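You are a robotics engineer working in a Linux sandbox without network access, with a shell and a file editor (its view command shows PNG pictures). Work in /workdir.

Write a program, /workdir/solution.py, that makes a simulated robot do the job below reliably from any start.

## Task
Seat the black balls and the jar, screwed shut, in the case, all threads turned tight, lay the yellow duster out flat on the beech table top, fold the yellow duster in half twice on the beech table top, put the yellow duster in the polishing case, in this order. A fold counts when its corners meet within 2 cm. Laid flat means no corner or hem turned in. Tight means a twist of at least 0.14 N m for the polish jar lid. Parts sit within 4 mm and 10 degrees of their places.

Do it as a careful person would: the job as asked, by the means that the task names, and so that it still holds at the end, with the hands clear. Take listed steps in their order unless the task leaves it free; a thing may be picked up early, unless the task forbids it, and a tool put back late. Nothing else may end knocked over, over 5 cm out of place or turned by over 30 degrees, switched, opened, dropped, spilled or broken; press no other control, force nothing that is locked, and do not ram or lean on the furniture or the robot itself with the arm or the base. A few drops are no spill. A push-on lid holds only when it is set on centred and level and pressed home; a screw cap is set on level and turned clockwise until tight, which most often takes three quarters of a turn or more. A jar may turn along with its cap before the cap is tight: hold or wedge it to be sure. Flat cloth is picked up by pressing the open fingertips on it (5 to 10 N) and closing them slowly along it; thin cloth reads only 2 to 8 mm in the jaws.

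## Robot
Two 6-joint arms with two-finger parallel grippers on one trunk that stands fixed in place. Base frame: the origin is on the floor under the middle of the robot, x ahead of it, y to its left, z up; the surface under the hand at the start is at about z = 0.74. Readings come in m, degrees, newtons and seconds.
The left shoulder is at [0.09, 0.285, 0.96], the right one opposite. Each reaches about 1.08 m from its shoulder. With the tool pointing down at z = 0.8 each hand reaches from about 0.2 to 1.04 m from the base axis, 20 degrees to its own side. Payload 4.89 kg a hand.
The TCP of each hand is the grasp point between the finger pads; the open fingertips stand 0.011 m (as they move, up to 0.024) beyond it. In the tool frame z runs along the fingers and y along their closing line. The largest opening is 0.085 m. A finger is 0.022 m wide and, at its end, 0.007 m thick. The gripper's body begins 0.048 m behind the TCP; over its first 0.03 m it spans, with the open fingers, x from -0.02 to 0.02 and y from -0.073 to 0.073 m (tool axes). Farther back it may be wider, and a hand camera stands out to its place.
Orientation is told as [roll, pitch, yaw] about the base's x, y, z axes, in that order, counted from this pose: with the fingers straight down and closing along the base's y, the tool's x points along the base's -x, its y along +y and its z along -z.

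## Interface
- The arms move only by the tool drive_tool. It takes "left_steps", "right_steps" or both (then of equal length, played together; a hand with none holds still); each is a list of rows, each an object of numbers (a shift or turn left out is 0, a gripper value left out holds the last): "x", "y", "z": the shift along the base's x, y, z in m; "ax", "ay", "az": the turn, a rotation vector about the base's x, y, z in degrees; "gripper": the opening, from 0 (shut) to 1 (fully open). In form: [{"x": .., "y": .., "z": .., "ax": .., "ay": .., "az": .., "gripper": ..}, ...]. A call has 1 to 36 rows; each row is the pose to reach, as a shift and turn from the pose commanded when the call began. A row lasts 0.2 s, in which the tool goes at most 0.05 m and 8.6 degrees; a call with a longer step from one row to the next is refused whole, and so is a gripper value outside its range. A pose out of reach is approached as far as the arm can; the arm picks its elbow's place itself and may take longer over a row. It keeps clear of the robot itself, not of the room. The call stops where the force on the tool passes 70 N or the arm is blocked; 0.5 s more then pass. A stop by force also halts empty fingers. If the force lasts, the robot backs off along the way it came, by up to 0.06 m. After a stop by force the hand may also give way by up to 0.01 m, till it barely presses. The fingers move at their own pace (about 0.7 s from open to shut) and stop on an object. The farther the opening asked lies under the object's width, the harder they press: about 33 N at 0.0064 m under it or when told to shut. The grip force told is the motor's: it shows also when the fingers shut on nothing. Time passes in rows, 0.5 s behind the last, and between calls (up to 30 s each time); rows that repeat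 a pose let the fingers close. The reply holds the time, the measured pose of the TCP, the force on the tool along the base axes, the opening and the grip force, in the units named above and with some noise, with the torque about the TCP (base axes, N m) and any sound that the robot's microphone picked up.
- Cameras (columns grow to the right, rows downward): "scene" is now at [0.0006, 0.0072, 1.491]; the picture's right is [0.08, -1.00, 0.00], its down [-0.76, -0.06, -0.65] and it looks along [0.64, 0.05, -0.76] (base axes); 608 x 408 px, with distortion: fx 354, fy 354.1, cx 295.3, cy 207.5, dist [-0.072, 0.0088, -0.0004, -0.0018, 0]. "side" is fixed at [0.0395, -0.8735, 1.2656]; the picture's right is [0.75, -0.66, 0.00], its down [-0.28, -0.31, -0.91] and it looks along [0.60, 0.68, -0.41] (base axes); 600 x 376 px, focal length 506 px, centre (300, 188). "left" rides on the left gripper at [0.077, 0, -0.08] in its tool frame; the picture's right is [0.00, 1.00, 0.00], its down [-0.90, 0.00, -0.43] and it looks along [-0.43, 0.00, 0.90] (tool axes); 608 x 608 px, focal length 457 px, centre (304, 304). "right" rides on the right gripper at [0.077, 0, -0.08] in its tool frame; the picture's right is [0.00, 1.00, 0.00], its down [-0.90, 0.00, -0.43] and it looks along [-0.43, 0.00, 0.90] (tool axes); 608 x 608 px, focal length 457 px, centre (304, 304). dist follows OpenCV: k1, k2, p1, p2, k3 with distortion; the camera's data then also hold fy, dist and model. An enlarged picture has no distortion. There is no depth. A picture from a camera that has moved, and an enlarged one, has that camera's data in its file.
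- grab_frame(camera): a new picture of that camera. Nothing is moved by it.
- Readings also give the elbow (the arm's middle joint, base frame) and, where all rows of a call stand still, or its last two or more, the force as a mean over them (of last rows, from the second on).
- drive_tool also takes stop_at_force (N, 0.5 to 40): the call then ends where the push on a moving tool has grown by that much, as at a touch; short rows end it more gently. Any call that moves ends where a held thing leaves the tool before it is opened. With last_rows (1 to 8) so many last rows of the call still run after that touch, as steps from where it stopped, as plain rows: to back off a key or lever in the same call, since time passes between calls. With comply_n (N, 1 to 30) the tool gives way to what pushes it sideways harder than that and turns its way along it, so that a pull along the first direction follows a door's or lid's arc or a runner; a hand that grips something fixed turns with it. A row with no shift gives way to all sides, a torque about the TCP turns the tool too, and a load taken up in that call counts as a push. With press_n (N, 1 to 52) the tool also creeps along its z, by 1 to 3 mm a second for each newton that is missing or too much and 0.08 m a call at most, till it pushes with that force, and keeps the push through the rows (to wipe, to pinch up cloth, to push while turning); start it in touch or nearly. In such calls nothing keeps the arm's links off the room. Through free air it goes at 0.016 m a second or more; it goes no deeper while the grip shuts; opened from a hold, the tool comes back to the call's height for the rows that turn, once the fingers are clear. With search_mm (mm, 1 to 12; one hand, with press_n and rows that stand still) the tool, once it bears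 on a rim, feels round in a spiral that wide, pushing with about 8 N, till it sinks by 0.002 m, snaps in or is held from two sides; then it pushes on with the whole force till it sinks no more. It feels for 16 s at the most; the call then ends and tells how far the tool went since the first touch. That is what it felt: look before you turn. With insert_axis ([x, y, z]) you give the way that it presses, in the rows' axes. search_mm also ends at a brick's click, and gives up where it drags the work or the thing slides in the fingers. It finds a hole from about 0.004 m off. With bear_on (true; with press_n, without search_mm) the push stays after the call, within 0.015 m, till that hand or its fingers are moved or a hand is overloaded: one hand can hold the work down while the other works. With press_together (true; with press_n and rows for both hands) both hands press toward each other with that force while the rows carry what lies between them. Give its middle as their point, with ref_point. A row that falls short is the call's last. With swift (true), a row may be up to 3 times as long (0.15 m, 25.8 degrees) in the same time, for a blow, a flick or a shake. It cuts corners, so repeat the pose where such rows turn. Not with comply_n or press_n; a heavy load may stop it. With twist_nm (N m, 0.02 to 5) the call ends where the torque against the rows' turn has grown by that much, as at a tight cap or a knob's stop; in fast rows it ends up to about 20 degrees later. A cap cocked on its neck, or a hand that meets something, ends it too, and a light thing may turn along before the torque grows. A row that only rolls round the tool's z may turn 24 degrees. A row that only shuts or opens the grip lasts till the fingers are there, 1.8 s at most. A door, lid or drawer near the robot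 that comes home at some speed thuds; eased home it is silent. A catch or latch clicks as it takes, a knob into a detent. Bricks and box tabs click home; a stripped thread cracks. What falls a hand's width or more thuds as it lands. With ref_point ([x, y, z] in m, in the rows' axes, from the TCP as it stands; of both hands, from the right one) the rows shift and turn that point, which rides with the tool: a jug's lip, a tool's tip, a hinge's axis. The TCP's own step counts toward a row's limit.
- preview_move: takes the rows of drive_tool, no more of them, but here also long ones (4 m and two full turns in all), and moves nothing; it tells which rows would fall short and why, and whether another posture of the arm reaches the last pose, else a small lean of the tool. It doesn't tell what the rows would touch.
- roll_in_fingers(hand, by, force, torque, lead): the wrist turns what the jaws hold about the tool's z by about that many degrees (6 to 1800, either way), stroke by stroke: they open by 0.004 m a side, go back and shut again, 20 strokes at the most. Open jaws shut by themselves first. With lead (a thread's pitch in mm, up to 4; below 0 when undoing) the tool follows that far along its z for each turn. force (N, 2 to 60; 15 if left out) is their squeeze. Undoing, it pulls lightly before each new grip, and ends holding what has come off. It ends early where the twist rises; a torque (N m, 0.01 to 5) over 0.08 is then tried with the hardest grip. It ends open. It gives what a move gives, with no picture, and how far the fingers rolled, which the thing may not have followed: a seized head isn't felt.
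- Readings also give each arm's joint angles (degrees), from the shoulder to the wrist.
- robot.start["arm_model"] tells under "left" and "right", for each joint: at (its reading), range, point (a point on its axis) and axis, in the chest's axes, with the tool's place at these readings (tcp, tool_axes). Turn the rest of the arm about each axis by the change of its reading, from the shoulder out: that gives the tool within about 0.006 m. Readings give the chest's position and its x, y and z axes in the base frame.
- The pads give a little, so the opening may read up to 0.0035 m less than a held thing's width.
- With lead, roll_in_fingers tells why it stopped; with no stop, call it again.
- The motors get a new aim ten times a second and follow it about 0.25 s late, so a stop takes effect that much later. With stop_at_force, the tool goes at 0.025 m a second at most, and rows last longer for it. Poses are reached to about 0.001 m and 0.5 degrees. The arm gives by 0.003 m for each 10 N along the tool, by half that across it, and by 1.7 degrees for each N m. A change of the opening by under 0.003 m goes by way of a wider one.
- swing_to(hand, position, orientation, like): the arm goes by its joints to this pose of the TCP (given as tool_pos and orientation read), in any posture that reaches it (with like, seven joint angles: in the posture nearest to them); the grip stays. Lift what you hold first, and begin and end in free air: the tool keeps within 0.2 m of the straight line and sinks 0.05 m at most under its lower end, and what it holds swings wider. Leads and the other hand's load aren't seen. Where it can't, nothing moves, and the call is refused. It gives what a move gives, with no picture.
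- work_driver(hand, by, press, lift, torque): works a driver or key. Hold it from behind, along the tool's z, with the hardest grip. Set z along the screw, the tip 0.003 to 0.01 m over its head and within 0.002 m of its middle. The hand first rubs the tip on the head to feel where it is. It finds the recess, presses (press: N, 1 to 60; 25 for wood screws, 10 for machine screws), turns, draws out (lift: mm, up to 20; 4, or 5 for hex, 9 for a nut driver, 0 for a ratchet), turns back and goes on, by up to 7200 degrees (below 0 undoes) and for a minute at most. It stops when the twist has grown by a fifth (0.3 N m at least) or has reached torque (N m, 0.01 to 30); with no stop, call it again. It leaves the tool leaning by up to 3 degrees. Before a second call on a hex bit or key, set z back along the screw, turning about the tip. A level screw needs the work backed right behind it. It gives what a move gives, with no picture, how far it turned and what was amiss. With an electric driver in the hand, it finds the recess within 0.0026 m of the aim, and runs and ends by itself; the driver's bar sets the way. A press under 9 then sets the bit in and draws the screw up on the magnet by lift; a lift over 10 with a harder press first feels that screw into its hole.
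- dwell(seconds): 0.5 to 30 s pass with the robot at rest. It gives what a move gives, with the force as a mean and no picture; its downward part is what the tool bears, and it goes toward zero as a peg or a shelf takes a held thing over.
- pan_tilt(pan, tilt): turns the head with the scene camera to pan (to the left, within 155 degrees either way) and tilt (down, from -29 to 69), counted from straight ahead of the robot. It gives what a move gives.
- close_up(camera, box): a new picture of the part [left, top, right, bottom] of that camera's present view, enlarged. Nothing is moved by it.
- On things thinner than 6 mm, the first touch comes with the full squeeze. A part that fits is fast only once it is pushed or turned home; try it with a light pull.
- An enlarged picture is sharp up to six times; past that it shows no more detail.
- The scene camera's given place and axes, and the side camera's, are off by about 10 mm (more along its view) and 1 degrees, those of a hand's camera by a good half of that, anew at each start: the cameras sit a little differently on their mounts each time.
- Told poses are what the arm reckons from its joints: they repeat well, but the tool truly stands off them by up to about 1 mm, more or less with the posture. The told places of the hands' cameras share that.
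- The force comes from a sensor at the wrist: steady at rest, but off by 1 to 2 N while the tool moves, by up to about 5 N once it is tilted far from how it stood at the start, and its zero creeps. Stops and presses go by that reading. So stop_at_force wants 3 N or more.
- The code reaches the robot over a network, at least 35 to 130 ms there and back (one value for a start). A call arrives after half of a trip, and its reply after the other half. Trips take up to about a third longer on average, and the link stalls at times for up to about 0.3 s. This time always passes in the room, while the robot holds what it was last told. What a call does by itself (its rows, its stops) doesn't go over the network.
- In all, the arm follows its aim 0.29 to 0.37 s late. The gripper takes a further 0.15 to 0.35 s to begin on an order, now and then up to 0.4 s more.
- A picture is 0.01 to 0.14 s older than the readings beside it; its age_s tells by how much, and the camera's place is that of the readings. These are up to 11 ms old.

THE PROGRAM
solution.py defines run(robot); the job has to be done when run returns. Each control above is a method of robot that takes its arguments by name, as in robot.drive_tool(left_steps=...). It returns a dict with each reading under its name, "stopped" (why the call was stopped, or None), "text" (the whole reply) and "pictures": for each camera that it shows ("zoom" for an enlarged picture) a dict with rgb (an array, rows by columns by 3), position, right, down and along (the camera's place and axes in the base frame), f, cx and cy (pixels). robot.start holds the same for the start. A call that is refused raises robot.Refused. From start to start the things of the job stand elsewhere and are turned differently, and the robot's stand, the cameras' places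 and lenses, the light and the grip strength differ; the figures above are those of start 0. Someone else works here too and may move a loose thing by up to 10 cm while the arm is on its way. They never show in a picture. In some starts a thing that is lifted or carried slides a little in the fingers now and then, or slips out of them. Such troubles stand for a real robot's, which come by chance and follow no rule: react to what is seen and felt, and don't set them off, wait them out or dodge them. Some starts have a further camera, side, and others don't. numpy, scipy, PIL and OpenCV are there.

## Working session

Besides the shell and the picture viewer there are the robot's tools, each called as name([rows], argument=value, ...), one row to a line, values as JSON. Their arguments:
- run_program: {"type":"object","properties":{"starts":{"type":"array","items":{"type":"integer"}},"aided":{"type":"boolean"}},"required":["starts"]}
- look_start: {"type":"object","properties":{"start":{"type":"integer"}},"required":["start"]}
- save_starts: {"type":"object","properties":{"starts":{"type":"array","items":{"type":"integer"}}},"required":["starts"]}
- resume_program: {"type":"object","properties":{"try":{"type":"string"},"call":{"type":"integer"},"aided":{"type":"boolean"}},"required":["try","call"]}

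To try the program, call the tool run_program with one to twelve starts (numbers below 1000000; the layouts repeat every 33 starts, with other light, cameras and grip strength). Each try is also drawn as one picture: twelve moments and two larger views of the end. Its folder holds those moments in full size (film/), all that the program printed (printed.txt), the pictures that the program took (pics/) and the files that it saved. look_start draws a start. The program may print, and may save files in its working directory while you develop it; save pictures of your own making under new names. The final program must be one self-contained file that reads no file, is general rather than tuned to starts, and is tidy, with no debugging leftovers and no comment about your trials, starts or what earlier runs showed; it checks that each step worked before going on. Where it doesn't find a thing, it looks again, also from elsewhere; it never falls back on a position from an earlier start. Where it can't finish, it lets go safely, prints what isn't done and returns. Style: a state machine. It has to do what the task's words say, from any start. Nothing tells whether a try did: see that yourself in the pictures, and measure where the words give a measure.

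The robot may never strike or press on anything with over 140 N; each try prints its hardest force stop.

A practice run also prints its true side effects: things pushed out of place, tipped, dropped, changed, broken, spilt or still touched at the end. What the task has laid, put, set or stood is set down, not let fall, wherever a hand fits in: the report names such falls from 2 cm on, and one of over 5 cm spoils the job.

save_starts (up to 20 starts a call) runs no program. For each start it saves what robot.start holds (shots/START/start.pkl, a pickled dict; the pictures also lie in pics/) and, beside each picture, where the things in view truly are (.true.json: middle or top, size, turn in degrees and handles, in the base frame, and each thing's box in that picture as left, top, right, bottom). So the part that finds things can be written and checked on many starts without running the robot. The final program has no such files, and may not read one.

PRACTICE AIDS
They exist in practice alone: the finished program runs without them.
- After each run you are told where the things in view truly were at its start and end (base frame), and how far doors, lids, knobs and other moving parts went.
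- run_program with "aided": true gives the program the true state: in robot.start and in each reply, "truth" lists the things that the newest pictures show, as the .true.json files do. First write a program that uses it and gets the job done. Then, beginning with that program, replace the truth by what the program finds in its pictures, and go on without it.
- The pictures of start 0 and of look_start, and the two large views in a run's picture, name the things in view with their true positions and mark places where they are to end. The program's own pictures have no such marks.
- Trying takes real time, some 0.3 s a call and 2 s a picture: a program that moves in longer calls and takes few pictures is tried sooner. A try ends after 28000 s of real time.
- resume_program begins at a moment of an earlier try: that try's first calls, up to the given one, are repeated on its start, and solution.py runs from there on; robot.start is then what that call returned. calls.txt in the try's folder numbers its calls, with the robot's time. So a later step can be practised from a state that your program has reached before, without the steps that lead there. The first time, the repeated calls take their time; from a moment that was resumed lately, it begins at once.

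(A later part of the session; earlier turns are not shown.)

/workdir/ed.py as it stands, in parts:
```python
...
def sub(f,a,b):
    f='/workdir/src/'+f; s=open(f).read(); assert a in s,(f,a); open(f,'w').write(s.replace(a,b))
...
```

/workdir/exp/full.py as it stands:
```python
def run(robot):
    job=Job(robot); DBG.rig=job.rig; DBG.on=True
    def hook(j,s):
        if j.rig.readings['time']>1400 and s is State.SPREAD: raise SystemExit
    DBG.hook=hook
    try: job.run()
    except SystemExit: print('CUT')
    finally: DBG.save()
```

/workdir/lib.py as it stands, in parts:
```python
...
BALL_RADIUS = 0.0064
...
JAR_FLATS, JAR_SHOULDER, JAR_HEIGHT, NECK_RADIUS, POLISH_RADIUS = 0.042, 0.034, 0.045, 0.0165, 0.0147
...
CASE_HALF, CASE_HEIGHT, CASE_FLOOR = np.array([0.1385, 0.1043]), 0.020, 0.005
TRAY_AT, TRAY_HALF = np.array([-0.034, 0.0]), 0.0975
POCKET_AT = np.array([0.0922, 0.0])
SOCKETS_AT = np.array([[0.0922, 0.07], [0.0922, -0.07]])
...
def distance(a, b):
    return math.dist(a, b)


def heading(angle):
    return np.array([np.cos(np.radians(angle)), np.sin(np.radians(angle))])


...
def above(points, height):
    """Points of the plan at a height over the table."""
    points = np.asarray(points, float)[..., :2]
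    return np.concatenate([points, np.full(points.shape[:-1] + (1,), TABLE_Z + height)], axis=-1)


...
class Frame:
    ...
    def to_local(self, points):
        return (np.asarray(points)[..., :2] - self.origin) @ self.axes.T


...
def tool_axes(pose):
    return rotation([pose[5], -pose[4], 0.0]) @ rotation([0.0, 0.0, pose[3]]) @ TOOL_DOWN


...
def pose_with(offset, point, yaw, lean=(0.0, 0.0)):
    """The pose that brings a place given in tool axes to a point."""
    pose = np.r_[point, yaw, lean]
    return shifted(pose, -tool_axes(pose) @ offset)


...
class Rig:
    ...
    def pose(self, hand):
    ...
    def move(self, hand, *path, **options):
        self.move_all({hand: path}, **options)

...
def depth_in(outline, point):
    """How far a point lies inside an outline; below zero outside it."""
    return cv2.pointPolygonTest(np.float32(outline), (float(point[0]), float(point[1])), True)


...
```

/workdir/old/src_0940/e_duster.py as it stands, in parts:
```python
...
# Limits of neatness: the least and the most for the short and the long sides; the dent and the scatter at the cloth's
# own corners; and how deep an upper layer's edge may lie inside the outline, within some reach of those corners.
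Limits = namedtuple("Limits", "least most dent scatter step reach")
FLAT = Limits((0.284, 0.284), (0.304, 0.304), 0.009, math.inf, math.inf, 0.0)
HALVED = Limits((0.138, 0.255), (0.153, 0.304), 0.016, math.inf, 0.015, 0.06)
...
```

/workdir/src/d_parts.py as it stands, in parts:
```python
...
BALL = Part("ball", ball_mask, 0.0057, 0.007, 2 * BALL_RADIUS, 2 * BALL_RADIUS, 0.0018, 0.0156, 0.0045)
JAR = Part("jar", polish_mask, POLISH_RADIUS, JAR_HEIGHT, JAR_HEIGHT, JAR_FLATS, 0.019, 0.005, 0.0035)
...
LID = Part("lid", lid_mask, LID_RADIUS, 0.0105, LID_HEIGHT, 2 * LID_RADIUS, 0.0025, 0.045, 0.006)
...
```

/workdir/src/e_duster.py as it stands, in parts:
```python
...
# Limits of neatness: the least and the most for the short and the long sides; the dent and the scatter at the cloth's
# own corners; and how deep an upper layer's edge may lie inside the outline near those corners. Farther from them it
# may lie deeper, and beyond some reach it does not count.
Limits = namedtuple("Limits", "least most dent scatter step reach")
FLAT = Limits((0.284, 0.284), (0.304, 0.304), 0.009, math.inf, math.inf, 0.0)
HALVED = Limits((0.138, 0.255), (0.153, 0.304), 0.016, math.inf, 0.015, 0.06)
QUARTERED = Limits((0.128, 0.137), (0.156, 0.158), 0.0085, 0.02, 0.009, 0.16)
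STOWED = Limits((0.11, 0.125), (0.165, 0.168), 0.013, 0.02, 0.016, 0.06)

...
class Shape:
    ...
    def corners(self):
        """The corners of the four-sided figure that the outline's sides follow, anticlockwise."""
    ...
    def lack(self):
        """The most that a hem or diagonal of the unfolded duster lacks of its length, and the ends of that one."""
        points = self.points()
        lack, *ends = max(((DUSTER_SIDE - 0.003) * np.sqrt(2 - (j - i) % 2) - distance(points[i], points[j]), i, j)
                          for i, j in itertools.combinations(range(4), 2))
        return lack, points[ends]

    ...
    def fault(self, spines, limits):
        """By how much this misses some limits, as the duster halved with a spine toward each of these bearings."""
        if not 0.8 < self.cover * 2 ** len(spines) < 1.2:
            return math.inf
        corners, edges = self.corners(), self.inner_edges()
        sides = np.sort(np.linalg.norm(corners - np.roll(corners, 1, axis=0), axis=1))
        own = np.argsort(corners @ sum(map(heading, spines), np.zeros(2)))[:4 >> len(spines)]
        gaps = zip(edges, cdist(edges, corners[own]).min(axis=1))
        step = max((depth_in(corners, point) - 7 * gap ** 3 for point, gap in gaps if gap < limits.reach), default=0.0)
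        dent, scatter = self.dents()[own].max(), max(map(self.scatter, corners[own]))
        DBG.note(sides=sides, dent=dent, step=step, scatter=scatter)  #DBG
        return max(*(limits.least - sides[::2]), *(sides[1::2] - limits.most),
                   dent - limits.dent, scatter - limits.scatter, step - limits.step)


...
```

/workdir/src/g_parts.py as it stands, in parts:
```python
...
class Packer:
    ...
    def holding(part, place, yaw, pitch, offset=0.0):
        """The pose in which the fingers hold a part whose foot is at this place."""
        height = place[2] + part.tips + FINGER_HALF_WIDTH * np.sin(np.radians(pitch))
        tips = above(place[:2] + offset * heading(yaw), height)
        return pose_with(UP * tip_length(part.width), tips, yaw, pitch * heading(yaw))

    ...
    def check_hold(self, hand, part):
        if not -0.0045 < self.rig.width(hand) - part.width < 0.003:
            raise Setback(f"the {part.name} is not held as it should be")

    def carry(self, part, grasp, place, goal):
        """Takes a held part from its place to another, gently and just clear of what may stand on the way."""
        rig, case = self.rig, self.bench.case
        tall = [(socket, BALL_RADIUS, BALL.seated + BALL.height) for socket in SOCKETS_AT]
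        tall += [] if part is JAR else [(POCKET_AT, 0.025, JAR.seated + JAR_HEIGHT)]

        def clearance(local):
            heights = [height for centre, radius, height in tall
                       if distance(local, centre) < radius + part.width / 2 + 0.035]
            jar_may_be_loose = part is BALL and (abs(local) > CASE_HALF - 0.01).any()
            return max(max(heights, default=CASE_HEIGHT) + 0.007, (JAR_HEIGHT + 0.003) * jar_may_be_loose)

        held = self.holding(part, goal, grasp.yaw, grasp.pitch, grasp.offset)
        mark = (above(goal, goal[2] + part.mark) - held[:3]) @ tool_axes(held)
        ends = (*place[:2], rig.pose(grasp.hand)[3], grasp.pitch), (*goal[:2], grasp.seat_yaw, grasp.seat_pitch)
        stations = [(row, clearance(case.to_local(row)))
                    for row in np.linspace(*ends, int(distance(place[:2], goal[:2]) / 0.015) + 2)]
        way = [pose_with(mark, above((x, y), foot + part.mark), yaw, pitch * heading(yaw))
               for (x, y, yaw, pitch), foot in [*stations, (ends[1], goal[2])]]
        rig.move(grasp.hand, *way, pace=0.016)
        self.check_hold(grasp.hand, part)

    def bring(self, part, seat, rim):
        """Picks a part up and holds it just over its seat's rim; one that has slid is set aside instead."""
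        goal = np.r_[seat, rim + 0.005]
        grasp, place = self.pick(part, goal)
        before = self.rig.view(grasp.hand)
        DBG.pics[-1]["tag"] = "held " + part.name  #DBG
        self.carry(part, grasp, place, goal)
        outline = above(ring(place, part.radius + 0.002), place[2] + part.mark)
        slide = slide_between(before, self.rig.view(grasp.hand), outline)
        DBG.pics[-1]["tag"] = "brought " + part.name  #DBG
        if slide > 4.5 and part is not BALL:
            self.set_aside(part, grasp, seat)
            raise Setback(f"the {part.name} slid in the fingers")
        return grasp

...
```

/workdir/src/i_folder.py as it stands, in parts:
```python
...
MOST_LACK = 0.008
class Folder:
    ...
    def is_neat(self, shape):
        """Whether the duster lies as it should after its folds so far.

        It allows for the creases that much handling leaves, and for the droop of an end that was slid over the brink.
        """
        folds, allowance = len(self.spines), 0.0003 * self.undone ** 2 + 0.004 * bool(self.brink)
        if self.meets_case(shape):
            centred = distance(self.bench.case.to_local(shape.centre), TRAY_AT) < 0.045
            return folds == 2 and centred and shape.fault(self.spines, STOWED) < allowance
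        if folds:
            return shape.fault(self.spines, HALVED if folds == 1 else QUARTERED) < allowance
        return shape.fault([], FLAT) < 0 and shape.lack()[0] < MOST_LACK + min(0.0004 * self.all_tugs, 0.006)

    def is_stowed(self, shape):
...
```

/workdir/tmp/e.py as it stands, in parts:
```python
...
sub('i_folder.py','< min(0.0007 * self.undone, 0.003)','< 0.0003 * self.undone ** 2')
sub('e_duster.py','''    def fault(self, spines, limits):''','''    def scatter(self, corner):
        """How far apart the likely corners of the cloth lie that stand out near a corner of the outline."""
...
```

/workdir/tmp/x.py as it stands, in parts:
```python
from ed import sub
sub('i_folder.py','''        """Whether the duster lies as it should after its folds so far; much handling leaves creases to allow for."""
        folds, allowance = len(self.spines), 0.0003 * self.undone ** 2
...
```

View /workdir/tmp/m.png

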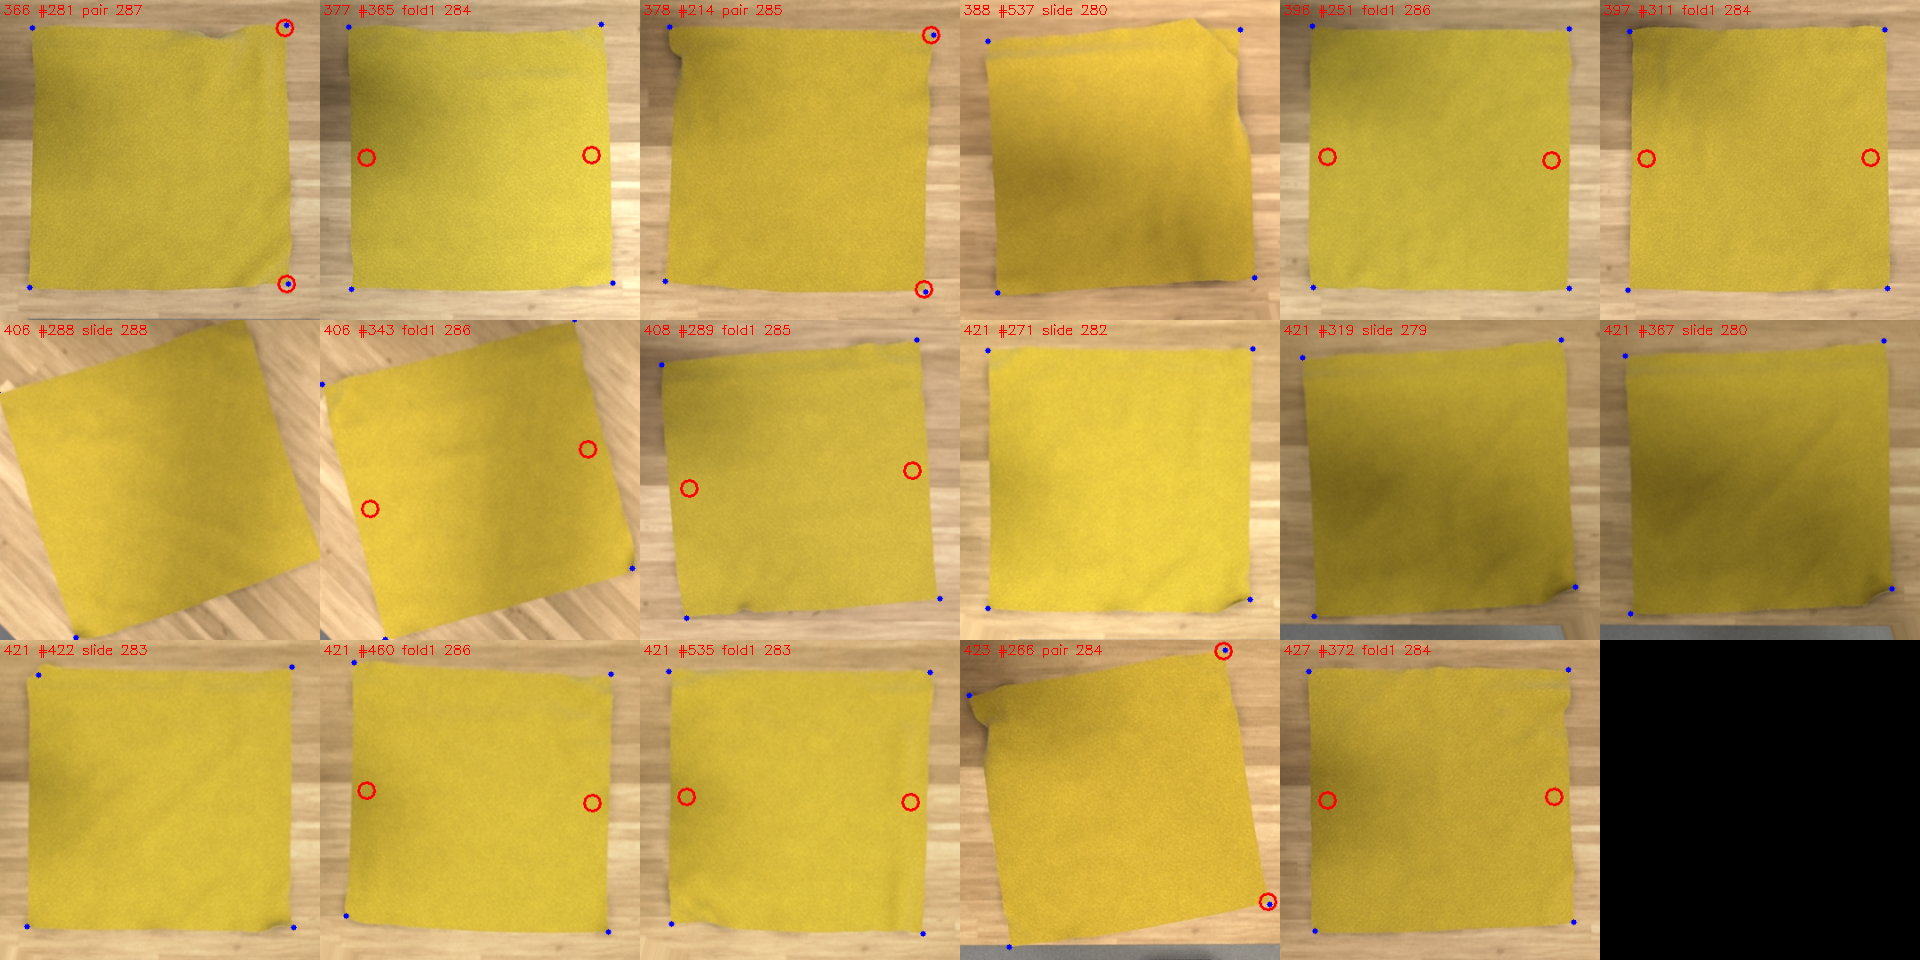

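```bash
cd /workdir && python3 - <<'E'
from ed import sub
sub('e_duster.py','(0.153, 0.304), 0.016, math.inf','(0.153, 0.304), 0.009, math.inf')
sub('e_duster.py','(0.156, 0.158), 0.0085, 0.02, 0.009, 0.16)','(0.156, 0.158), 0.0085, 0.02, 0.0085, 0.16)')
sub('e_duster.py','(0.165, 0.168), 0.013, 0.02, 0.016, 0.06)','(0.165, 0.168), 0.012, 0.02, 0.0105, 0.06)')
sub('e_duster.py','''        gaps = zip(edges, cdist(edges, corners[own]).min(axis=1))
        step = max((depth_in(corners, point) - 7 * gap ** 3 for point, gap in gaps if gap < limits.reach), default=0.0)
''','''        gaps = cdist(edges, corners[own]).min(axis=1)
        step = max((depth_in(corners, point) - 0.6 * max(gap - 0.115, 0)
                    for point, gap in zip(edges, gaps) if gap < limits.reach), default=0.0)
''')
sub('e_duster.py','''# own corners; and how deep an upper layer's edge may lie inside the outline near those corners. Farther from them it
# may lie deeper, and beyond some reach it does not count.
''','''# own corners; and how deep an upper layer's edge may lie inside the outline, within some reach of those corners.
# At the spine's end that edge may lie deeper.
''')
sub('i_folder.py','''        return shape.fault([], FLAT) < 0 and shape.lack()[0] < MOST_LACK + min(0.0004 * self.all_tugs, 0.006)
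''','''        allowance = min(0.0002 * self.all_tugs, 0.003)
        return shape.fault([], FLAT) < allowance and shape.lack()[0] < MOST_LACK + 2 * allowance
''')
s=open('src/g_parts.py').read()
a=s.index('    def carry(self, part, grasp, place, goal):'); b=s.index('    def bring(self')
s=s[:a]+'''    def clearance(self, part, point):
        """The height at which a part is carried over a point: just clear of the case and of what is seated in it.

        A ball also passes over the loose jar, and so do the fingers if the jar should slip from them.
        """
        local = self.bench.case.to_local(point)
        tall = [(socket, BALL_RADIUS, BALL.seated + BALL.height) for socket in SOCKETS_AT]
        tall += [] if part is JAR else [(POCKET_AT, 0.025, JAR.seated + JAR_HEIGHT)]
        heights = [height for centre, radius, height in tall
                   if distance(local, centre) < radius + part.width / 2 + 0.035]
        in_case = (abs(local) < CASE_HALF - 0.01).all()
        over_jar = {BALL: JAR_HEIGHT * (not in_case), JAR: JAR_HEIGHT - JAR.tips + CASE_FLOOR * in_case, LID: 0.0}
        return max(max(heights, default=CASE_HEIGHT) + 0.007, over_jar[part] + 0.003)

    def is_by_rim(self, point):
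        local = self.bench.case.to_local(point)
        return (abs(local) < CASE_HALF + 0.035).all() and (abs(local - TRAY_AT) > TRAY_HALF - 0.035).any()

    def carry(self, part, grasp, place, goal):
        """Takes a held part gently from its place to another; the jar's hold is checked at each rim of the case."""
        rig = self.rig
        held = self.holding(part, goal, grasp.yaw, grasp.pitch, grasp.offset)
        mark = (above(goal, goal[2] + part.mark) - held[:3]) @ tool_axes(held)
        ends = (*place[:2], rig.pose(grasp.hand)[3], grasp.pitch), (*goal[:2], grasp.seat_yaw, grasp.seat_pitch)
        stations = [(row, self.clearance(part, row))
                    for row in np.linspace(*ends, int(distance(place[:2], goal[:2]) / 0.015) + 2)]
        way = [pose_with(mark, above((x, y), foot + part.mark), yaw, pitch * heading(yaw))
               for (x, y, yaw, pitch), foot in [*stations, (ends[1], goal[2])]]
        for _, leg in itertools.groupby(way, lambda pose: part is JAR and self.is_by_rim(pose)):
            rig.move(grasp.hand, *leg, pace=0.016)
            self.check_hold(grasp.hand, part)

'''+s[b:]
open('src/g_parts.py','w').write(s)
E
python3 build.py dbg exp/full.py; sed -n 1,56p src/d_parts.py; grep " case " runs/079_*/log.txt runs/078_*/log.txt | awk '{print $NF}' | sort -n | head -20 | tr '\n' ' '
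```

```text
# ---------------------------------------------------------------- the case and the parts in pictures

def hexagon(centre, flats, corner_bearing):
    return ring(centre, flats / np.sqrt(3), 6, corner_bearing)


def case_rims():
    """Points along the case's outer edge and its tray's rim, and the ways outward from them."""
    figures = rectangle(CASE_HALF), TRAY_AT + rectangle(TRAY_HALF)
    marks = [(point, heading(bearing(b - a) + 90)) for figure in figures
             for a, b in zip(figure, np.roll(figure, 1, axis=0))
             for point in np.linspace(a, b, int(distance(a, b) / 0.003))[1:-1]]
    return np.moveaxis(marks, 1, 0)


RIM_POINTS, RIM_OUTWARD = case_rims()


def rim_contrast(view, case, spread):
    """How much lighter the picture is just outside the case's rims than just inside them."""
    outer, inner = (above(case.to_base(RIM_POINTS + side * RIM_OUTWARD), CASE_HEIGHT) for side in (spread, -spread))
    shown = view.shows(outer)
    step = np.log((view.sample(outer) + 8) / (view.sample(inner) + 8))
    return np.tanh(np.maximum(step[shown], 0) / 0.6).sum() / max(shown.sum(), 100)


def fit_case(view, case):
    """The case's frame near a rough one, and how clearly its rims show there."""
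    def moved(change):
        return Frame(case.origin + change[:2] / 1000, case.angle + change[2] / 2)

    change, grid = np.zeros(3), np.mgrid[-4:5, -4:5, -1.6:1.7:0.8].reshape(3, -1).T
    for step, spread in ((3, 0.002), (1, 0.0007)):
        change = max(change + step * grid, key=lambda trial: rim_contrast(view, moved(trial), spread + 0.0005))
        simplex = change + np.vstack([np.zeros(3), np.eye(3)]) * spread * 600
        change = minimize(lambda trial: -rim_contrast(view, moved(trial), spread), change, method="Nelder-Mead",
                          options={"initial_simplex": simplex, "xatol": 0.05, "fatol": 0.001}).x
    return moved(change), rim_contrast(view, moved(change), 0.0012)


def find_case(view, table):
    """The case's frame, with x toward its pocket, if a view shows all of it; else None."""
    plan = Plan(view, table.origin, 0.7, 0.002, CASE_HEIGHT)
    walnut = plan.seen & (plan.light < -0.55) & (abs(plan.red - 0.14) < 0.16) & (abs(plan.yellow + 0.02) < 0.18)
    for outline in plan.blobs(walnut, speck=0.014, crack=0.006):
        box, half = box_around(outline, table.angle)
        if abs(np.sort(half)[::-1] - CASE_HALF).max() < 0.015:
            lengthwise = box.angle + 90 * (half[1] > half[0])
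            case, clarity = max((fit_case(view, Frame(box.origin, wrap(lengthwise + turn))) for turn in (0, 180)),
                                key=lambda fit: fit[1])
            DBG.log("case", case.origin, case.angle, clarity)  #DBG
            if clarity > 0.33:
                return case
    return None
0.4283 0.4360 0.4405 0.4420 0.4435 0.4439 0.4471 0.4472 0.4475 0.4491 0.4511 0.4551 0.4582 0.4583 0.4593 0.4593 0.4595 0.4610 0.4615 0.4616 
```

```bash
cd /workdir && wc -l src/*.py && cat src/f_bench.py
```

```text
   361 src/a_core.py
   133 src/b_view.py
    62 src/c_find.py
   153 src/d_parts.py
    63 src/dbg.py
   149 src/e_duster.py
   102 src/f_bench.py
   318 src/g_parts.py
   228 src/h_fingers.py
   383 src/i_folder.py
   155 src/j_job.py
  2107 total


# ---------------------------------------------------------------- looking about

class Bench:
    """What is known of the table and the case, and the ways to look at them."""

    def __init__(self, rig):
        self.rig = rig
        self.table = self.half = self.case = None
        self.views = []
        self.calibrated = set()
        self.vain_searches = 0

    def find_table(self, attempt):
        rig = self.rig
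        views = [View(rig.robot.start["pictures"]["scene"])]
        if attempt:
            for pan in (-50, 50, 0):
                rig.call("pan_tilt", pan=pan, tilt=58 - 8 * attempt)
                views.append(View(rig.call("grab_frame", camera="scene")["pictures"]["scene"]))
        found = find_table(views)
        if found is None:
            raise Setback("the table is not in sight")
        self.table, self.half = found
        rig.facing = self.table.angle

    def on_table(self, point, margin):
        """The nearest point that lies this far inside the table's edges."""
        limit = self.half - margin
        return self.table.to_base(np.clip(self.table.to_local(point), -limit, limit))

    def calibrate(self, attempt):
        """Finds how each hand camera sits, from the grain of the table seen from five sides."""
        rig = self.rig
        for hand in [hand for hand in HANDS if hand not in self.calibrated]:
            arm = rig.arms[hand]
            way = heading(bearing(self.table.origin - arm.base[:2]) + 15 * (0, 1, -1)[attempt % 3])
            spot = above(self.on_table(arm.base[:2] + (0.55 + 0.04 * attempt) * way, 0.14), 0.0)
            out = arm.azimuth(spot)
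            shots = []
            for turn, reach, lean in ((0, 0.36, (0, 0)), (-75, 0.28, (0, 12)), (0, 0.27, (-15, 0)),
                                      (10, 0.30, (14, 0)), (75, 0.28, (0, -12))):
                view = rig.look(hand, spot, reach, out + turn, Frame((0, 0), out).to_base(lean))
                shots.append((view.picture, rig.pose(hand)))
            mount = find_mount(shots, spot)
            if mount is None:
                raise Setback(f"the {hand} camera's pictures do not agree")
            rig.mounts[hand] = mount
            self.calibrated.add(hand)

    def nearer_hand(self, point):
        return min(HANDS, key=lambda hand: distance(self.rig.arms[hand].base[:2], point[:2]))

    def overview(self, point, reach, turn=0.0, lean=0.0):
        """A view of a point of the table by the nearer hand, turned and leaning outward by so much."""
        point = self.table.to_base(np.clip(self.table.to_local(point), -self.half, self.half - (WALL_ROOM, 0)))
        hand = self.nearer_hand(point)
        azimuth = self.rig.arms[hand].azimuth(point)
        return self.rig.look(hand, above(point, 0.0), reach, azimuth + turn, lean * heading(azimuth))

    def survey(self, attempt=0):
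        """Takes pictures of the whole table top, and finds its edges and the case in them."""
        spots = np.array([[-0.4, 0.55], [-0.4, -0.05], [-0.4, -0.6]]) + 0.15 * heading(120 * attempt) * (attempt > 0)
        self.views = [self.overview(spot, 0.55) for spot in self.table.to_base(spots * self.half)]
        self.table, self.half = find_table(self.views) or (self.table, self.half)
        case = next(filter(None, (find_case(view, self.table) for view in self.views[::-1])), None)
        if case is None:
            raise Setback("the case is not in sight")
        self.case = case

    def search_views(self):
        """Yields views of the table: those at hand, then new ones, then closer ones from other sides."""
        yield from self.views[::-1]
        self.survey()
        yield from self.views[::-1]
        for along, depth in itertools.product(np.linspace(-0.8, 0.8, 5), (-0.55, 0.4)):
            yield self.overview(self.table.to_base(self.half * (depth, along)), 0.36, turn=60 * np.sign(depth))
        self.vain_searches += 1

    def see_edge(self, brink):
        """A frame near the table's edge that faces outward, moved to where a close view shows that edge."""
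        plan = Plan(self.overview(brink.to_base([-0.12, 0]), 0.5, lean=-12), brink.origin, 0.16, 0.001)
        strips = brink.to_base(np.mgrid[-0.02:0.0205:0.001, -0.11:0.11:0.005].T)
        wood = plan.at(plan.wood(), strips)
        spans = wood[wood[:, 0] & ~wood[:, -1]].sum(axis=1) / 1000
        if len(spans) < 8:
            raise Setback("the table's edge does not show")
        DBG.log("NOTE edge", brink.to_base([np.median(spans) - 0.02, 0]), len(spans), spans.std())  #DBG
        return Frame(brink.to_base([np.median(spans) - 0.02, 0]), brink.angle)

    def see_case(self):
        """Measures the case anew; returns a close view of its seats."""
        for _ in range(2):
            view = self.overview(self.case.to_base(POCKET_AT - (0.015, 0)), 0.26)
            case, clarity = fit_case(view, self.case)
            DBG.log("case", case.origin, case.angle, clarity); DBG.pics[-1]["tag"] = "case"  #DBG
            if clarity > 0.33:
                self.case = case
                return view
            self.survey()
        raise Setback("the case's rims do not show")
```

```bash
cd /workdir && cat src/g_parts.py src/j_job.py
```

```text
# ---------------------------------------------------------------- balls, jar and lid

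Grasp = namedtuple("Grasp", "hand yaw seat_yaw pitch seat_pitch offset")
SNUG, TIGHT, UNDO = 0.18, 0.26, 0.42
LAST_TURN = 18


def half_stroke(pitch):
    """How far either way a hand swings round the lid; pitched, it soon upsets its own torque reading."""
    return np.clip(360 / max(pitch, 1), 15, 40)


class Packer:
    """Seats the balls and the jar in the case and screws the lid on."""

    def __init__(self, bench):
        self.bench, self.rig = bench, bench.rig
        self.misled = []

    def seats(self, part):
        return self.bench.case.to_base(SOCKETS_AT if part is BALL else [POCKET_AT])

    def free_seats(self, view, part):
        foot = part.seated - THREAD_DEPTH * (part is LID)
        return [seat for seat in self.seats(part)
                if all(distance(place, seat) > part.play for place in find_marks(view, part, seat, 0.04, foot))]

    def loose(self, view, part, centre, half):
        """The places, as (x, y, height of the foot), of such parts that are not in their seats."""
        bench, places = self.bench, []
        for seen in find_marks(view, part, centre, half):
            pixel = view.project(above(seen, part.mark))
            local = bench.case.to_local(view.ground(pixel, CASE_HEIGHT + part.mark))
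            if (abs(local - TRAY_AT) < TRAY_HALF).all():
                foot = CASE_FLOOR
            elif (abs(local) < CASE_HALF).all():
                foot = CASE_HEIGHT
            else:
                foot = REST_LIFT if part is BALL and on_rest(view, seen) else 0.0
            place = view.ground(pixel, foot + part.mark)
            in_seat = cdist([view.ground(pixel, part.seated + part.mark)], self.seats(part)).min() < part.play
            false = sum(distance(place, point) < 0.008 for point in self.misled) >= 2
            if not in_seat and not false and distance(bench.on_table(place, 0.0), place) < 0.01:
                places.append(np.r_[place, foot])
        return places

    def find(self, part):
        """A loose part's place, with a close view of it."""
        bench = self.bench
        for wide in bench.search_views():
            for rough in self.loose(wide, part, wide.ground(wide.centre), 0.5):
                view = bench.overview(rough, 0.26)
                DBG.pics[-1]["tag"] = "find " + part.name  #DBG
                places = self.loose(view, part, rough, 0.14)
                if places:
                    return places[0], view
        self.misled = []
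        raise Missing(f"no loose {part.name} is in sight")

    @staticmethod
    def holding(part, place, yaw, pitch, offset=0.0):
        """The pose in which the fingers hold a part whose foot is at this place."""
        height = place[2] + part.tips + FINGER_HALF_WIDTH * np.sin(np.radians(pitch))
        tips = above(place[:2] + offset * heading(yaw), height)
        return pose_with(UP * tip_length(part.width), tips, yaw, pitch * heading(yaw))

    def room_around(self, part, place, view):
        """A function that tells how far points lie from whatever stands beside a part."""
        case = self.bench.case
        plan = Plan(view, place, 0.1, 0.001, place[2] + 0.006)
        body = np.vstack([above(ring(place, part.width * 0.58 + 0.004), place[2] + rise) for rise in (0, part.height)])
        others = plan.seen & ((abs(plan.red - 0.05) > 0.18) | (abs(plan.yellow - 0.02) > 0.22)) & (plan.red > -0.5)
        others &= ~plan.inside(hull(view.ground(view.project(body), place[2] + 0.006)))
        others = ndimage.binary_opening(others | (plan.red < -0.5) & (place[2] != REST_LIFT), iterations=2)
        if place[2] + part.tips < CASE_HEIGHT:
            tray = plan.inside(case.to_base(TRAY_AT + rectangle(TRAY_HALF)))
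            others |= plan.inside(case.to_base(rectangle(CASE_HALF))) & ~tray
        room = (ndimage.distance_transform_edt(~others) - ndimage.distance_transform_edt(others)) * plan.scale
        return lambda points: plan.at(room, points)

    def least_pitch(self, arm, part, start, end):
        """The pitch that an arm needs to hold a part at two places, each given with its yaw, or None."""
        for pitch in range(0, 31, 2):
            swings = (half_stroke(pitch), -half_stroke(pitch) - LAST_TURN) if part is LID else (0,)
            stations = [start] + [(end[0], end[1] + swing) for swing in swings]
            if all(arm.spare(raised(self.holding(part, *station, pitch), rise)) >= 0
                   for station in stations for rise in (0, 0.06 * (station is start or part is not LID))):
                return pitch
        return None

    def plan_grasp(self, part, place, seat, view):
        """The grasp that has room for the fingers and reaches both the part and its seat with the least pitch.

        A ball may be pitched further on its way. It is held toward the pads' lower corner, or aside if room is short.
        """
        room, case = self.room_around(part, place, view), self.bench.case
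        fingers = np.array([(x, side * (part.width / 2 + y)) for x in np.linspace(-1, 1, 5) * FINGER_HALF_WIDTH
                            for y in (0.002, 0.008, 0.014, 0.02) for side in (1, -1)])
        corner, step = (jar_corner(view, place), 60) if part is JAR else (case.angle, 15)
        choices = []
        for (hand, arm), angle in itertools.product(self.rig.arms.items(), range(0, 360, step)):
            turn = wrap(corner + angle - arm.azimuth(place))
            yaw, out = arm.azimuth(place) + turn, arm.azimuth(seat)
            seat_yaw = out + (LAST_TURN / 2 if part is LID else wrap(case.angle - out, 60))
            pitch = seat_pitch = self.least_pitch(arm, part, (place, yaw), (seat, seat_yaw))
            offsets = [] if pitch is None else [0.0]
            if offsets and part is BALL:
                pitch = self.least_pitch(arm, part, (place, yaw), (place, yaw))
                offsets = [0.011 * np.sin(np.radians(seat_pitch)), 0.0065, -0.0065]
            for offset in offsets:
                clear = room(Frame(place[:2], yaw).to_base(fingers + (offset, 0))).min()
                cost = seat_pitch / 10 + abs(turn) / 120 + distance(arm.base[:2], seat[:2])
                cost += 220 * abs(offset - offsets[0]) - 200 * min(clear, 0.015) + 5 * (clear <= 0)
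                choices.append((cost, Grasp(hand, yaw, seat_yaw, pitch, seat_pitch, offset)))
        if not choices:
            raise Setback(f"the {part.name} is out of reach")
        return min(choices)[1]

    def pick(self, part, seat):
        """Closes a hand on a loose part; returns the grasp and the part's place."""
        rig = self.rig
        place, view = self.find(part)
        grasp = self.plan_grasp(part, place, seat, view)
        hand = grasp.hand
        DBG.log("grasp", part.name, place, *grasp)  #DBG
        rig.travel({hand: raised(self.holding(part, place, grasp.yaw, grasp.pitch), 0.06)}, width=part.width + 0.016)
        places = self.loose(rig.view(hand), part, place, 0.06)
        DBG.pics[-1]["tag"] = "hover " + part.name; DBG.log("hover", *places)  #DBG
        if not places or distance(places[0], place) > 0.004:
            self.misled.append(place[:2])
            raise Setback(f"the {part.name} is no longer where it was seen")
        self.close_on(hand, part, self.holding(part, places[0], grasp.yaw, grasp.pitch, grasp.offset))
        return grasp, places[0]

    def close_on(self, hand, part, pose):
        """Lowers the open fingers round a part, feeling for what is in their way, and shuts them."""
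        rig = self.rig
        rig.move(hand, raised(pose, 0.03), pace=0.02)
        if rig.follow({hand: [pose]}, pace=0.004, stop_at_force=5):
            if rig.pose(hand)[2] > pose[2] + 0.004:
                raise Setback(f"the fingers met something beside the {part.name}")
            rig.move(hand, raised(rig.pose(hand), 0.001))
        rig.grip([hand], part.width + 0.006, part.width, 0, 0)
        self.check_hold(hand, part)

    def check_hold(self, hand, part):
        if not -0.0045 < self.rig.width(hand) - part.width < 0.003:
            raise Setback(f"the {part.name} is not held as it should be")

    def clearance(self, part, point):
        """The height at which a part is carried over a point: just clear of the case and of what is seated in it.

        A ball also passes over the loose jar, and so do the fingers if the jar should slip from them.
        """
        local = self.bench.case.to_local(point)
        tall = [(socket, BALL_RADIUS, BALL.seated + BALL.height) for socket in SOCKETS_AT]
        tall += [] if part is JAR else [(POCKET_AT, 0.025, JAR.seated + JAR_HEIGHT)]
        heights = [height for centre, radius, height in tall
                   if distance(local, centre) < radius + part.width / 2 + 0.035]
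        in_case = (abs(local) < CASE_HALF - 0.01).all()
        over_jar = {BALL: JAR_HEIGHT * (not in_case), JAR: JAR_HEIGHT - JAR.tips + CASE_FLOOR * in_case, LID: 0.0}
        return max(max(heights, default=CASE_HEIGHT) + 0.007, over_jar[part] + 0.003)

    def is_by_rim(self, point):
        local = self.bench.case.to_local(point)
        return (abs(local) < CASE_HALF + 0.035).all() and (abs(local - TRAY_AT) > TRAY_HALF - 0.035).any()

    def carry(self, part, grasp, place, goal):
        """Takes a held part gently from its place to another; the jar's hold is checked at each rim of the case."""
        rig = self.rig
        held = self.holding(part, goal, grasp.yaw, grasp.pitch, grasp.offset)
        mark = (above(goal, goal[2] + part.mark) - held[:3]) @ tool_axes(held)
        ends = (*place[:2], rig.pose(grasp.hand)[3], grasp.pitch), (*goal[:2], grasp.seat_yaw, grasp.seat_pitch)
        stations = [(row, self.clearance(part, row))
                    for row in np.linspace(*ends, int(distance(place[:2], goal[:2]) / 0.015) + 2)]
        way = [pose_with(mark, above((x, y), foot + part.mark), yaw, pitch * heading(yaw))
               for (x, y, yaw, pitch), foot in [*stations, (ends[1], goal[2])]]
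        for _, leg in itertools.groupby(way, lambda pose: part is JAR and self.is_by_rim(pose)):
            rig.move(grasp.hand, *leg, pace=0.016)
            self.check_hold(grasp.hand, part)

    def bring(self, part, seat, rim):
        """Picks a part up and holds it just over its seat's rim; one that has slid is set aside instead."""
        goal = np.r_[seat, rim + 0.005]
        grasp, place = self.pick(part, goal)
        before = self.rig.view(grasp.hand)
        DBG.pics[-1]["tag"] = "held " + part.name  #DBG
        self.carry(part, grasp, place, goal)
        outline = above(ring(place, part.radius + 0.002), place[2] + part.mark)
        slide = slide_between(before, self.rig.view(grasp.hand), outline)
        DBG.pics[-1]["tag"] = "brought " + part.name  #DBG
        if slide > 4.5 and part is not BALL:
            self.set_aside(part, grasp, seat)
            raise Setback(f"the {part.name} slid in the fingers")
        return grasp

    def set_aside(self, part, grasp, seat):
        """Stands a part in the tray, where it can be gripped anew."""
        self.carry(part, grasp, seat, np.r_[self.bench.case.to_base(TRAY_AT + (0.03, 0)), CASE_FLOOR + 0.015])
        self.rig.touch(grasp.hand, 0.025)
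        self.leave(grasp.hand, part)

    def leave(self, hand, part):
        rig = self.rig
        rig.grip([hand], part.width + 0.004, part.width + 0.014)
        rig.move(hand, raised(rig.pose(hand), 0.04), pace=0.02)

    def seat_balls(self):
        """Seats one ball; tells whether both were in already."""
        free = self.free_seats(self.bench.see_case(), BALL)
        if free:
            hand = self.bring(BALL, free[0], CASE_HEIGHT).hand
            self.rig.touch(hand, 0.03)
            self.leave(hand, BALL)
        return not free

    def seat_jar(self):
        """Seats the jar; tells whether it was in already."""
        rig = self.rig
        free = self.free_seats(self.bench.see_case(), JAR)
        if not free:
            return True
        grasp = self.bring(JAR, free[0], CASE_HEIGHT)
        hand, home = grasp.hand, self.holding(JAR, np.r_[free[0], JAR.seated], grasp.seat_yaw, grasp.pitch)
        rig.touch(hand, 0.025, force=12)
        DBG.log("jar over home", rig.pose(hand)[:3] - home[:3])  #DBG
        if rig.pose(hand)[2] > home[2] + 0.006:
            rig.call("drive_tool", **{hand + "_steps": [{"z": 0.0}] * 4},
                     press_n=12, search_mm=4, insert_axis=[0, 0, -1])
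            DBG.log("jar over home", rig.pose(hand)[:3] - home[:3])  #DBG
        if rig.pose(hand)[2] > home[2] + 0.008:
            self.set_aside(JAR, grasp, place_of(TIP, rig.pose(hand)))
            raise Setback("the jar does not enter its pocket")
        self.leave(hand, JAR)
        return False

    def righting_plan(self, jar, foot):
        """The hand and the poses that take the fallen jar across its corners, lift it and bring its neck up."""
        choices, grip = [], UP * (tip_length(FALLEN_JAR.width) + FALLEN_JAR.tips - FALLEN_JAR.mark)
        stations = divided(np.array([(0, FALLEN_JAR.mark), (0, 0.05), (1, 0.05), (1, 0.03)]))
        for (hand, arm), (roll, lean), turn in itertools.product(self.rig.arms.items(), ((180, -28), (0, -58)),
                                                                 range(-150, 151, 30)):
            yaw = arm.azimuth(jar.origin) + wrap(jar.angle + roll - arm.azimuth(jar.origin))
            route = [pose_with(grip, above(jar.origin, foot + height), yaw + share * turn,
                               (lean + 86 * share) * heading(jar.angle + share * turn)) for share, height in stations]
            if min(map(arm.spare, route)) > 0 and all(arm.wrist_is_clear(pose, 0.1) for pose in route):
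                choices.append((abs(turn) - lean + 300 * distance(arm.base[:2], jar.origin), hand, route))
        if not choices:
            raise Setback("the fallen jar is out of reach")
        return min(choices, key=lambda choice: choice[0])[1:]

    def right_jar(self):
        """Stands the jar up where it has fallen over."""
        rig = self.rig
        place, view = self.find(FALLEN_JAR)
        hand, route = self.righting_plan(fallen_jar_frame(view, place), place[2])
        rig.travel({hand: raised(route[0], 0.06)}, width=FALLEN_JAR.width + 0.016)
        self.close_on(hand, FALLEN_JAR, route[0])
        rig.move(hand, *route[4:], pace=0.016)
        rig.touch(hand, 0.03)
        self.leave(hand, FALLEN_JAR)

    def swing(self, grasp, seat, turn, rows, **options):
        """Swings the hand round the jar's axis until it is turned this far from its middle posture."""
        yaws = np.linspace(self.rig.pose(grasp.hand)[3], grasp.seat_yaw + turn, rows + 1)[1:]
        way = [self.holding(LID, np.r_[seat, LID.seated + 0.001], yaw, grasp.pitch) for yaw in yaws]
        return self.rig.follow({grasp.hand: way}, **options)

    def stroke(self, grasp, seat, sense, twist):
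        """Grips the lid anew and turns it, clockwise for a sense of -1; tells how far, and if it came to a stop."""
        rig, hand, turn = self.rig, grasp.hand, sense * half_stroke(grasp.pitch)
        rig.grip([hand], LID.width + 0.012)
        self.swing(grasp, seat, -0.9 * turn, 12)
        self.swing(grasp, seat, -turn, 1)
        rig.grip([hand], LID.width, 0)
        self.check_hold(hand, LID)
        start = rig.pose(hand)[3]
        stopped = self.swing(grasp, seat, turn, 14, press_n=6, insert_axis=[0, 0, -1], twist_nm=twist)
        return abs(rig.pose(hand)[3] - start), bool(stopped)

    def tighten(self, grasp, seat):
        """Turns the lid on slowly, pressing so that the case stays put; tells whether the twist came to be tight."""
        lever = above(seat, LID.seated) - self.rig.pose(grasp.hand)[:3]
        rows = [{"az": -max(row, 0.0)} for row in range(-8, LAST_TURN + 1)]
        stopped = self.rig.call("drive_tool", **{grasp.hand + "_steps": rows}, ref_point=lever.tolist(),
                                press_n=16, insert_axis=[0, 0, -1], twist_nm=TIGHT)["stopped"]
        return "torque" in (stopped or "")

    def screw_lid(self):
        """Sets the lid on the jar, which the pocket keeps from turning, and screws it tight."""
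        rig = self.rig
        view = self.bench.see_case()
        seat, on_jar = self.seats(LID)[0], not self.free_seats(view, LID)
        if on_jar:
            place = np.r_[seat, LID.seated]
            grasp = self.plan_grasp(LID, place, place, view)
            rig.travel({grasp.hand: self.holding(LID, place, grasp.seat_yaw, grasp.pitch)}, 0.14, LID.width + 0.02)
        else:
            grasp = self.bring(LID, seat, JAR.seated + JAR_HEIGHT)
            rig.touch(grasp.hand, 0.014, force=8)
        turned, stroke = 0.0, 2 * half_stroke(grasp.pitch)
        for _ in range(int(800 / stroke)):
            turn, stopped = self.stroke(grasp, seat, -1, SNUG)
            turned += turn
            DBG.log("turned", turned, stopped)  #DBG
            if stopped and self.tighten(grasp, seat):
                break
            turned += LAST_TURN * stopped
        else:
            raise Setback("the lid does not come tight")
        if turned < 260 and not on_jar:
            for _ in range(int((turned + 120) / stroke)):
                self.stroke(grasp, seat, 1, UNDO)
            raise Setback("the lid came to a stop too early")
        self.leave(grasp.hand, LID)
        return not self.free_seats(self.bench.see_case(), LID)


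# ---------------------------------------------------------------- the state machine

class State(enum.Enum):
    """The states, each with what it sees to and how often it may be entered."""
    FIND_TABLE = ("finding the table", 4)
    CALIBRATE = ("measuring the hand cameras", 5)
    SURVEY = ("finding the case", 5)
    BALLS = ("seating the balls", 16)
    JAR = ("seating the jar", 14)
    RIGHT_JAR = ("standing the jar up", 5)
    LID = ("screwing the jar shut", 10)
    INSPECT = ("looking at the duster", 170)
    FREE = ("freeing the duster from the fingers", 4)
    SPREAD = ("laying the duster flat", 110)
    FOLD_ONCE = ("the first fold", 14)
    FOLD_TWICE = ("the second fold", 24)
    STOW = ("putting the duster in the case", 20)
    CHECK = ("the last check", 5)
    DONE = ("nothing", 1)


AFTER_SETBACK = {State.RIGHT_JAR: State.JAR, State.FREE: State.INSPECT, State.SPREAD: State.INSPECT,
                 State.FOLD_ONCE: State.INSPECT, State.FOLD_TWICE: State.INSPECT, State.STOW: State.INSPECT}
TASKS = (State.BALLS, State.JAR, State.LID, State.SPREAD, State.FOLD_ONCE, State.FOLD_TWICE, State.STOW, State.CHECK)
MOST_KNOCKS, MOST_VAIN_SEARCHES = 3, 6


class Job:
    """Runs the states; each has a method of its name that makes one attempt and returns the next state."""

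    def __init__(self, robot):
        self.rig = Rig(robot)
        self.bench = Bench(self.rig)
        self.packer, self.folder = Packer(self.bench), Folder(self.bench)
        self.shape = None

    def find_table(self, attempt):
        self.bench.find_table(attempt)
        return State.CALIBRATE

    def calibrate(self, attempt):
        self.bench.calibrate(attempt)
        return State.SURVEY

    def survey(self, attempt):
        self.bench.survey(attempt)
        return State.BALLS

    def balls(self, _):
        return State.JAR if self.packer.seat_balls() else State.BALLS

    def jar(self, _):
        try:
            return State.LID if self.packer.seat_jar() else State.JAR
        except Missing:
            return State.RIGHT_JAR

    def right_jar(self, _):
        self.packer.right_jar()
        return State.JAR

    def lid(self, _):
        return State.INSPECT if self.packer.screw_lid() else State.LID

    def inspect(self, _):
        folder, folds = self.folder, len(self.folder.spines)
        self.shape = folder.see()
        if self.shape.meets_fingers():
            return State.FREE
        if not folder.is_neat(self.shape):
            return State.SPREAD
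        if folds == 2:
            return State.CHECK if folder.is_stowed(self.shape) else State.STOW
        return State.FOLD_TWICE if folds else State.FOLD_ONCE

    def free(self, _):
        self.folder.free(self.shape)
        return State.INSPECT

    def spread(self, _):
        self.folder.spread(self.shape)
        return State.INSPECT

    def fold_once(self, _):
        self.folder.fold_once(self.shape)
        return State.INSPECT

    def fold_twice(self, _):
        self.folder.fold_twice(self.shape)
        return State.INSPECT

    def stow(self, _):
        self.bench.see_case()
        self.folder.stow(self.shape)
        return State.INSPECT

    def check(self, _):
        view = self.bench.see_case()
        if self.packer.free_seats(view, BALL):
            return State.BALLS
        return State.JAR if self.packer.free_seats(view, LID) else State.DONE

    def let_go(self):
        """Sets down whatever the hands still hold, the duster well inside the table, and lifts them clear."""
        rig = self.rig
        holding = [hand for hand in HANDS if rig.width(hand) > 0.0005
                   and (rig.width(hand) < 0.01 or rig.readings[hand + "_grip_force"] > 5)]
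        with contextlib.suppress(Setback, rig.robot.Refused):
            poses = {hand: rig.pose(hand) for hand in holding if rig.width(hand) < 0.01}
            if any(pose[2] > TABLE_Z + 0.04 for pose in poses.values()):
                middle = np.mean([pose[:2] for pose in poses.values()], axis=0)
                shift = self.bench.on_table(middle, 0.24) - middle
                rig.travel({hand: rig.arms[hand].lifted(np.r_[above(pose[:2] + shift, 0), pose[3], 0, 0], 0.09)
                            for hand, pose in poses.items()}, 0.3)
        for hand in HANDS:
            with contextlib.suppress(rig.robot.Refused):
                if hand in holding:
                    rig.touch(hand, rig.pose(hand)[2] - TABLE_Z)
        for hand in HANDS:
            with contextlib.suppress(rig.robot.Refused):
                if rig.pose(hand)[2] < TABLE_Z + 0.1:
                    rig.follow({hand: [raised(rig.pose(hand), 0.002)] * 3}, width=rig.width(hand) + 0.016)
                    self.folder.fingers.withdraw([hand])

    def is_hopeless(self):
        return self.rig.knocks >= MOST_KNOCKS or self.bench.vain_searches >= MOST_VAIN_SEARCHES

    def report(self, state):
        if state is State.INSPECT:
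            state = (State.SPREAD, State.FOLD_TWICE, State.STOW)[len(self.folder.spines)]
        left = [task.value[0] for task in list(State)[list(State).index(state):] if task in TASKS]
        print(f"Not done: {', '.join(left)}." if left else "The job is done.")

    def run(self):
        state, visits = State.FIND_TABLE, Counter()
        state = getattr(self, "first", state)  #DBG
        while state is not State.DONE and visits[state] < state.value[1] and not self.is_hopeless():
            visits[state] += 1
            DBG.log("STATE", state.name); DBG.hook(self, state)  #DBG
            try:
                state = getattr(self, state.name.lower())(visits[state] - 1)
            except (Setback, self.rig.robot.Refused) as trouble:
                print(f"Setback in {state.value[0]}: {trouble}")
                DBG.note(setback=str(trouble))  #DBG
                self.let_go()
                state = AFTER_SETBACK.get(state, state)
        with contextlib.suppress(Setback, self.rig.robot.Refused):
            self.rig.travel({})
        self.report(state)


def run(robot):
    Job(robot).run()
```

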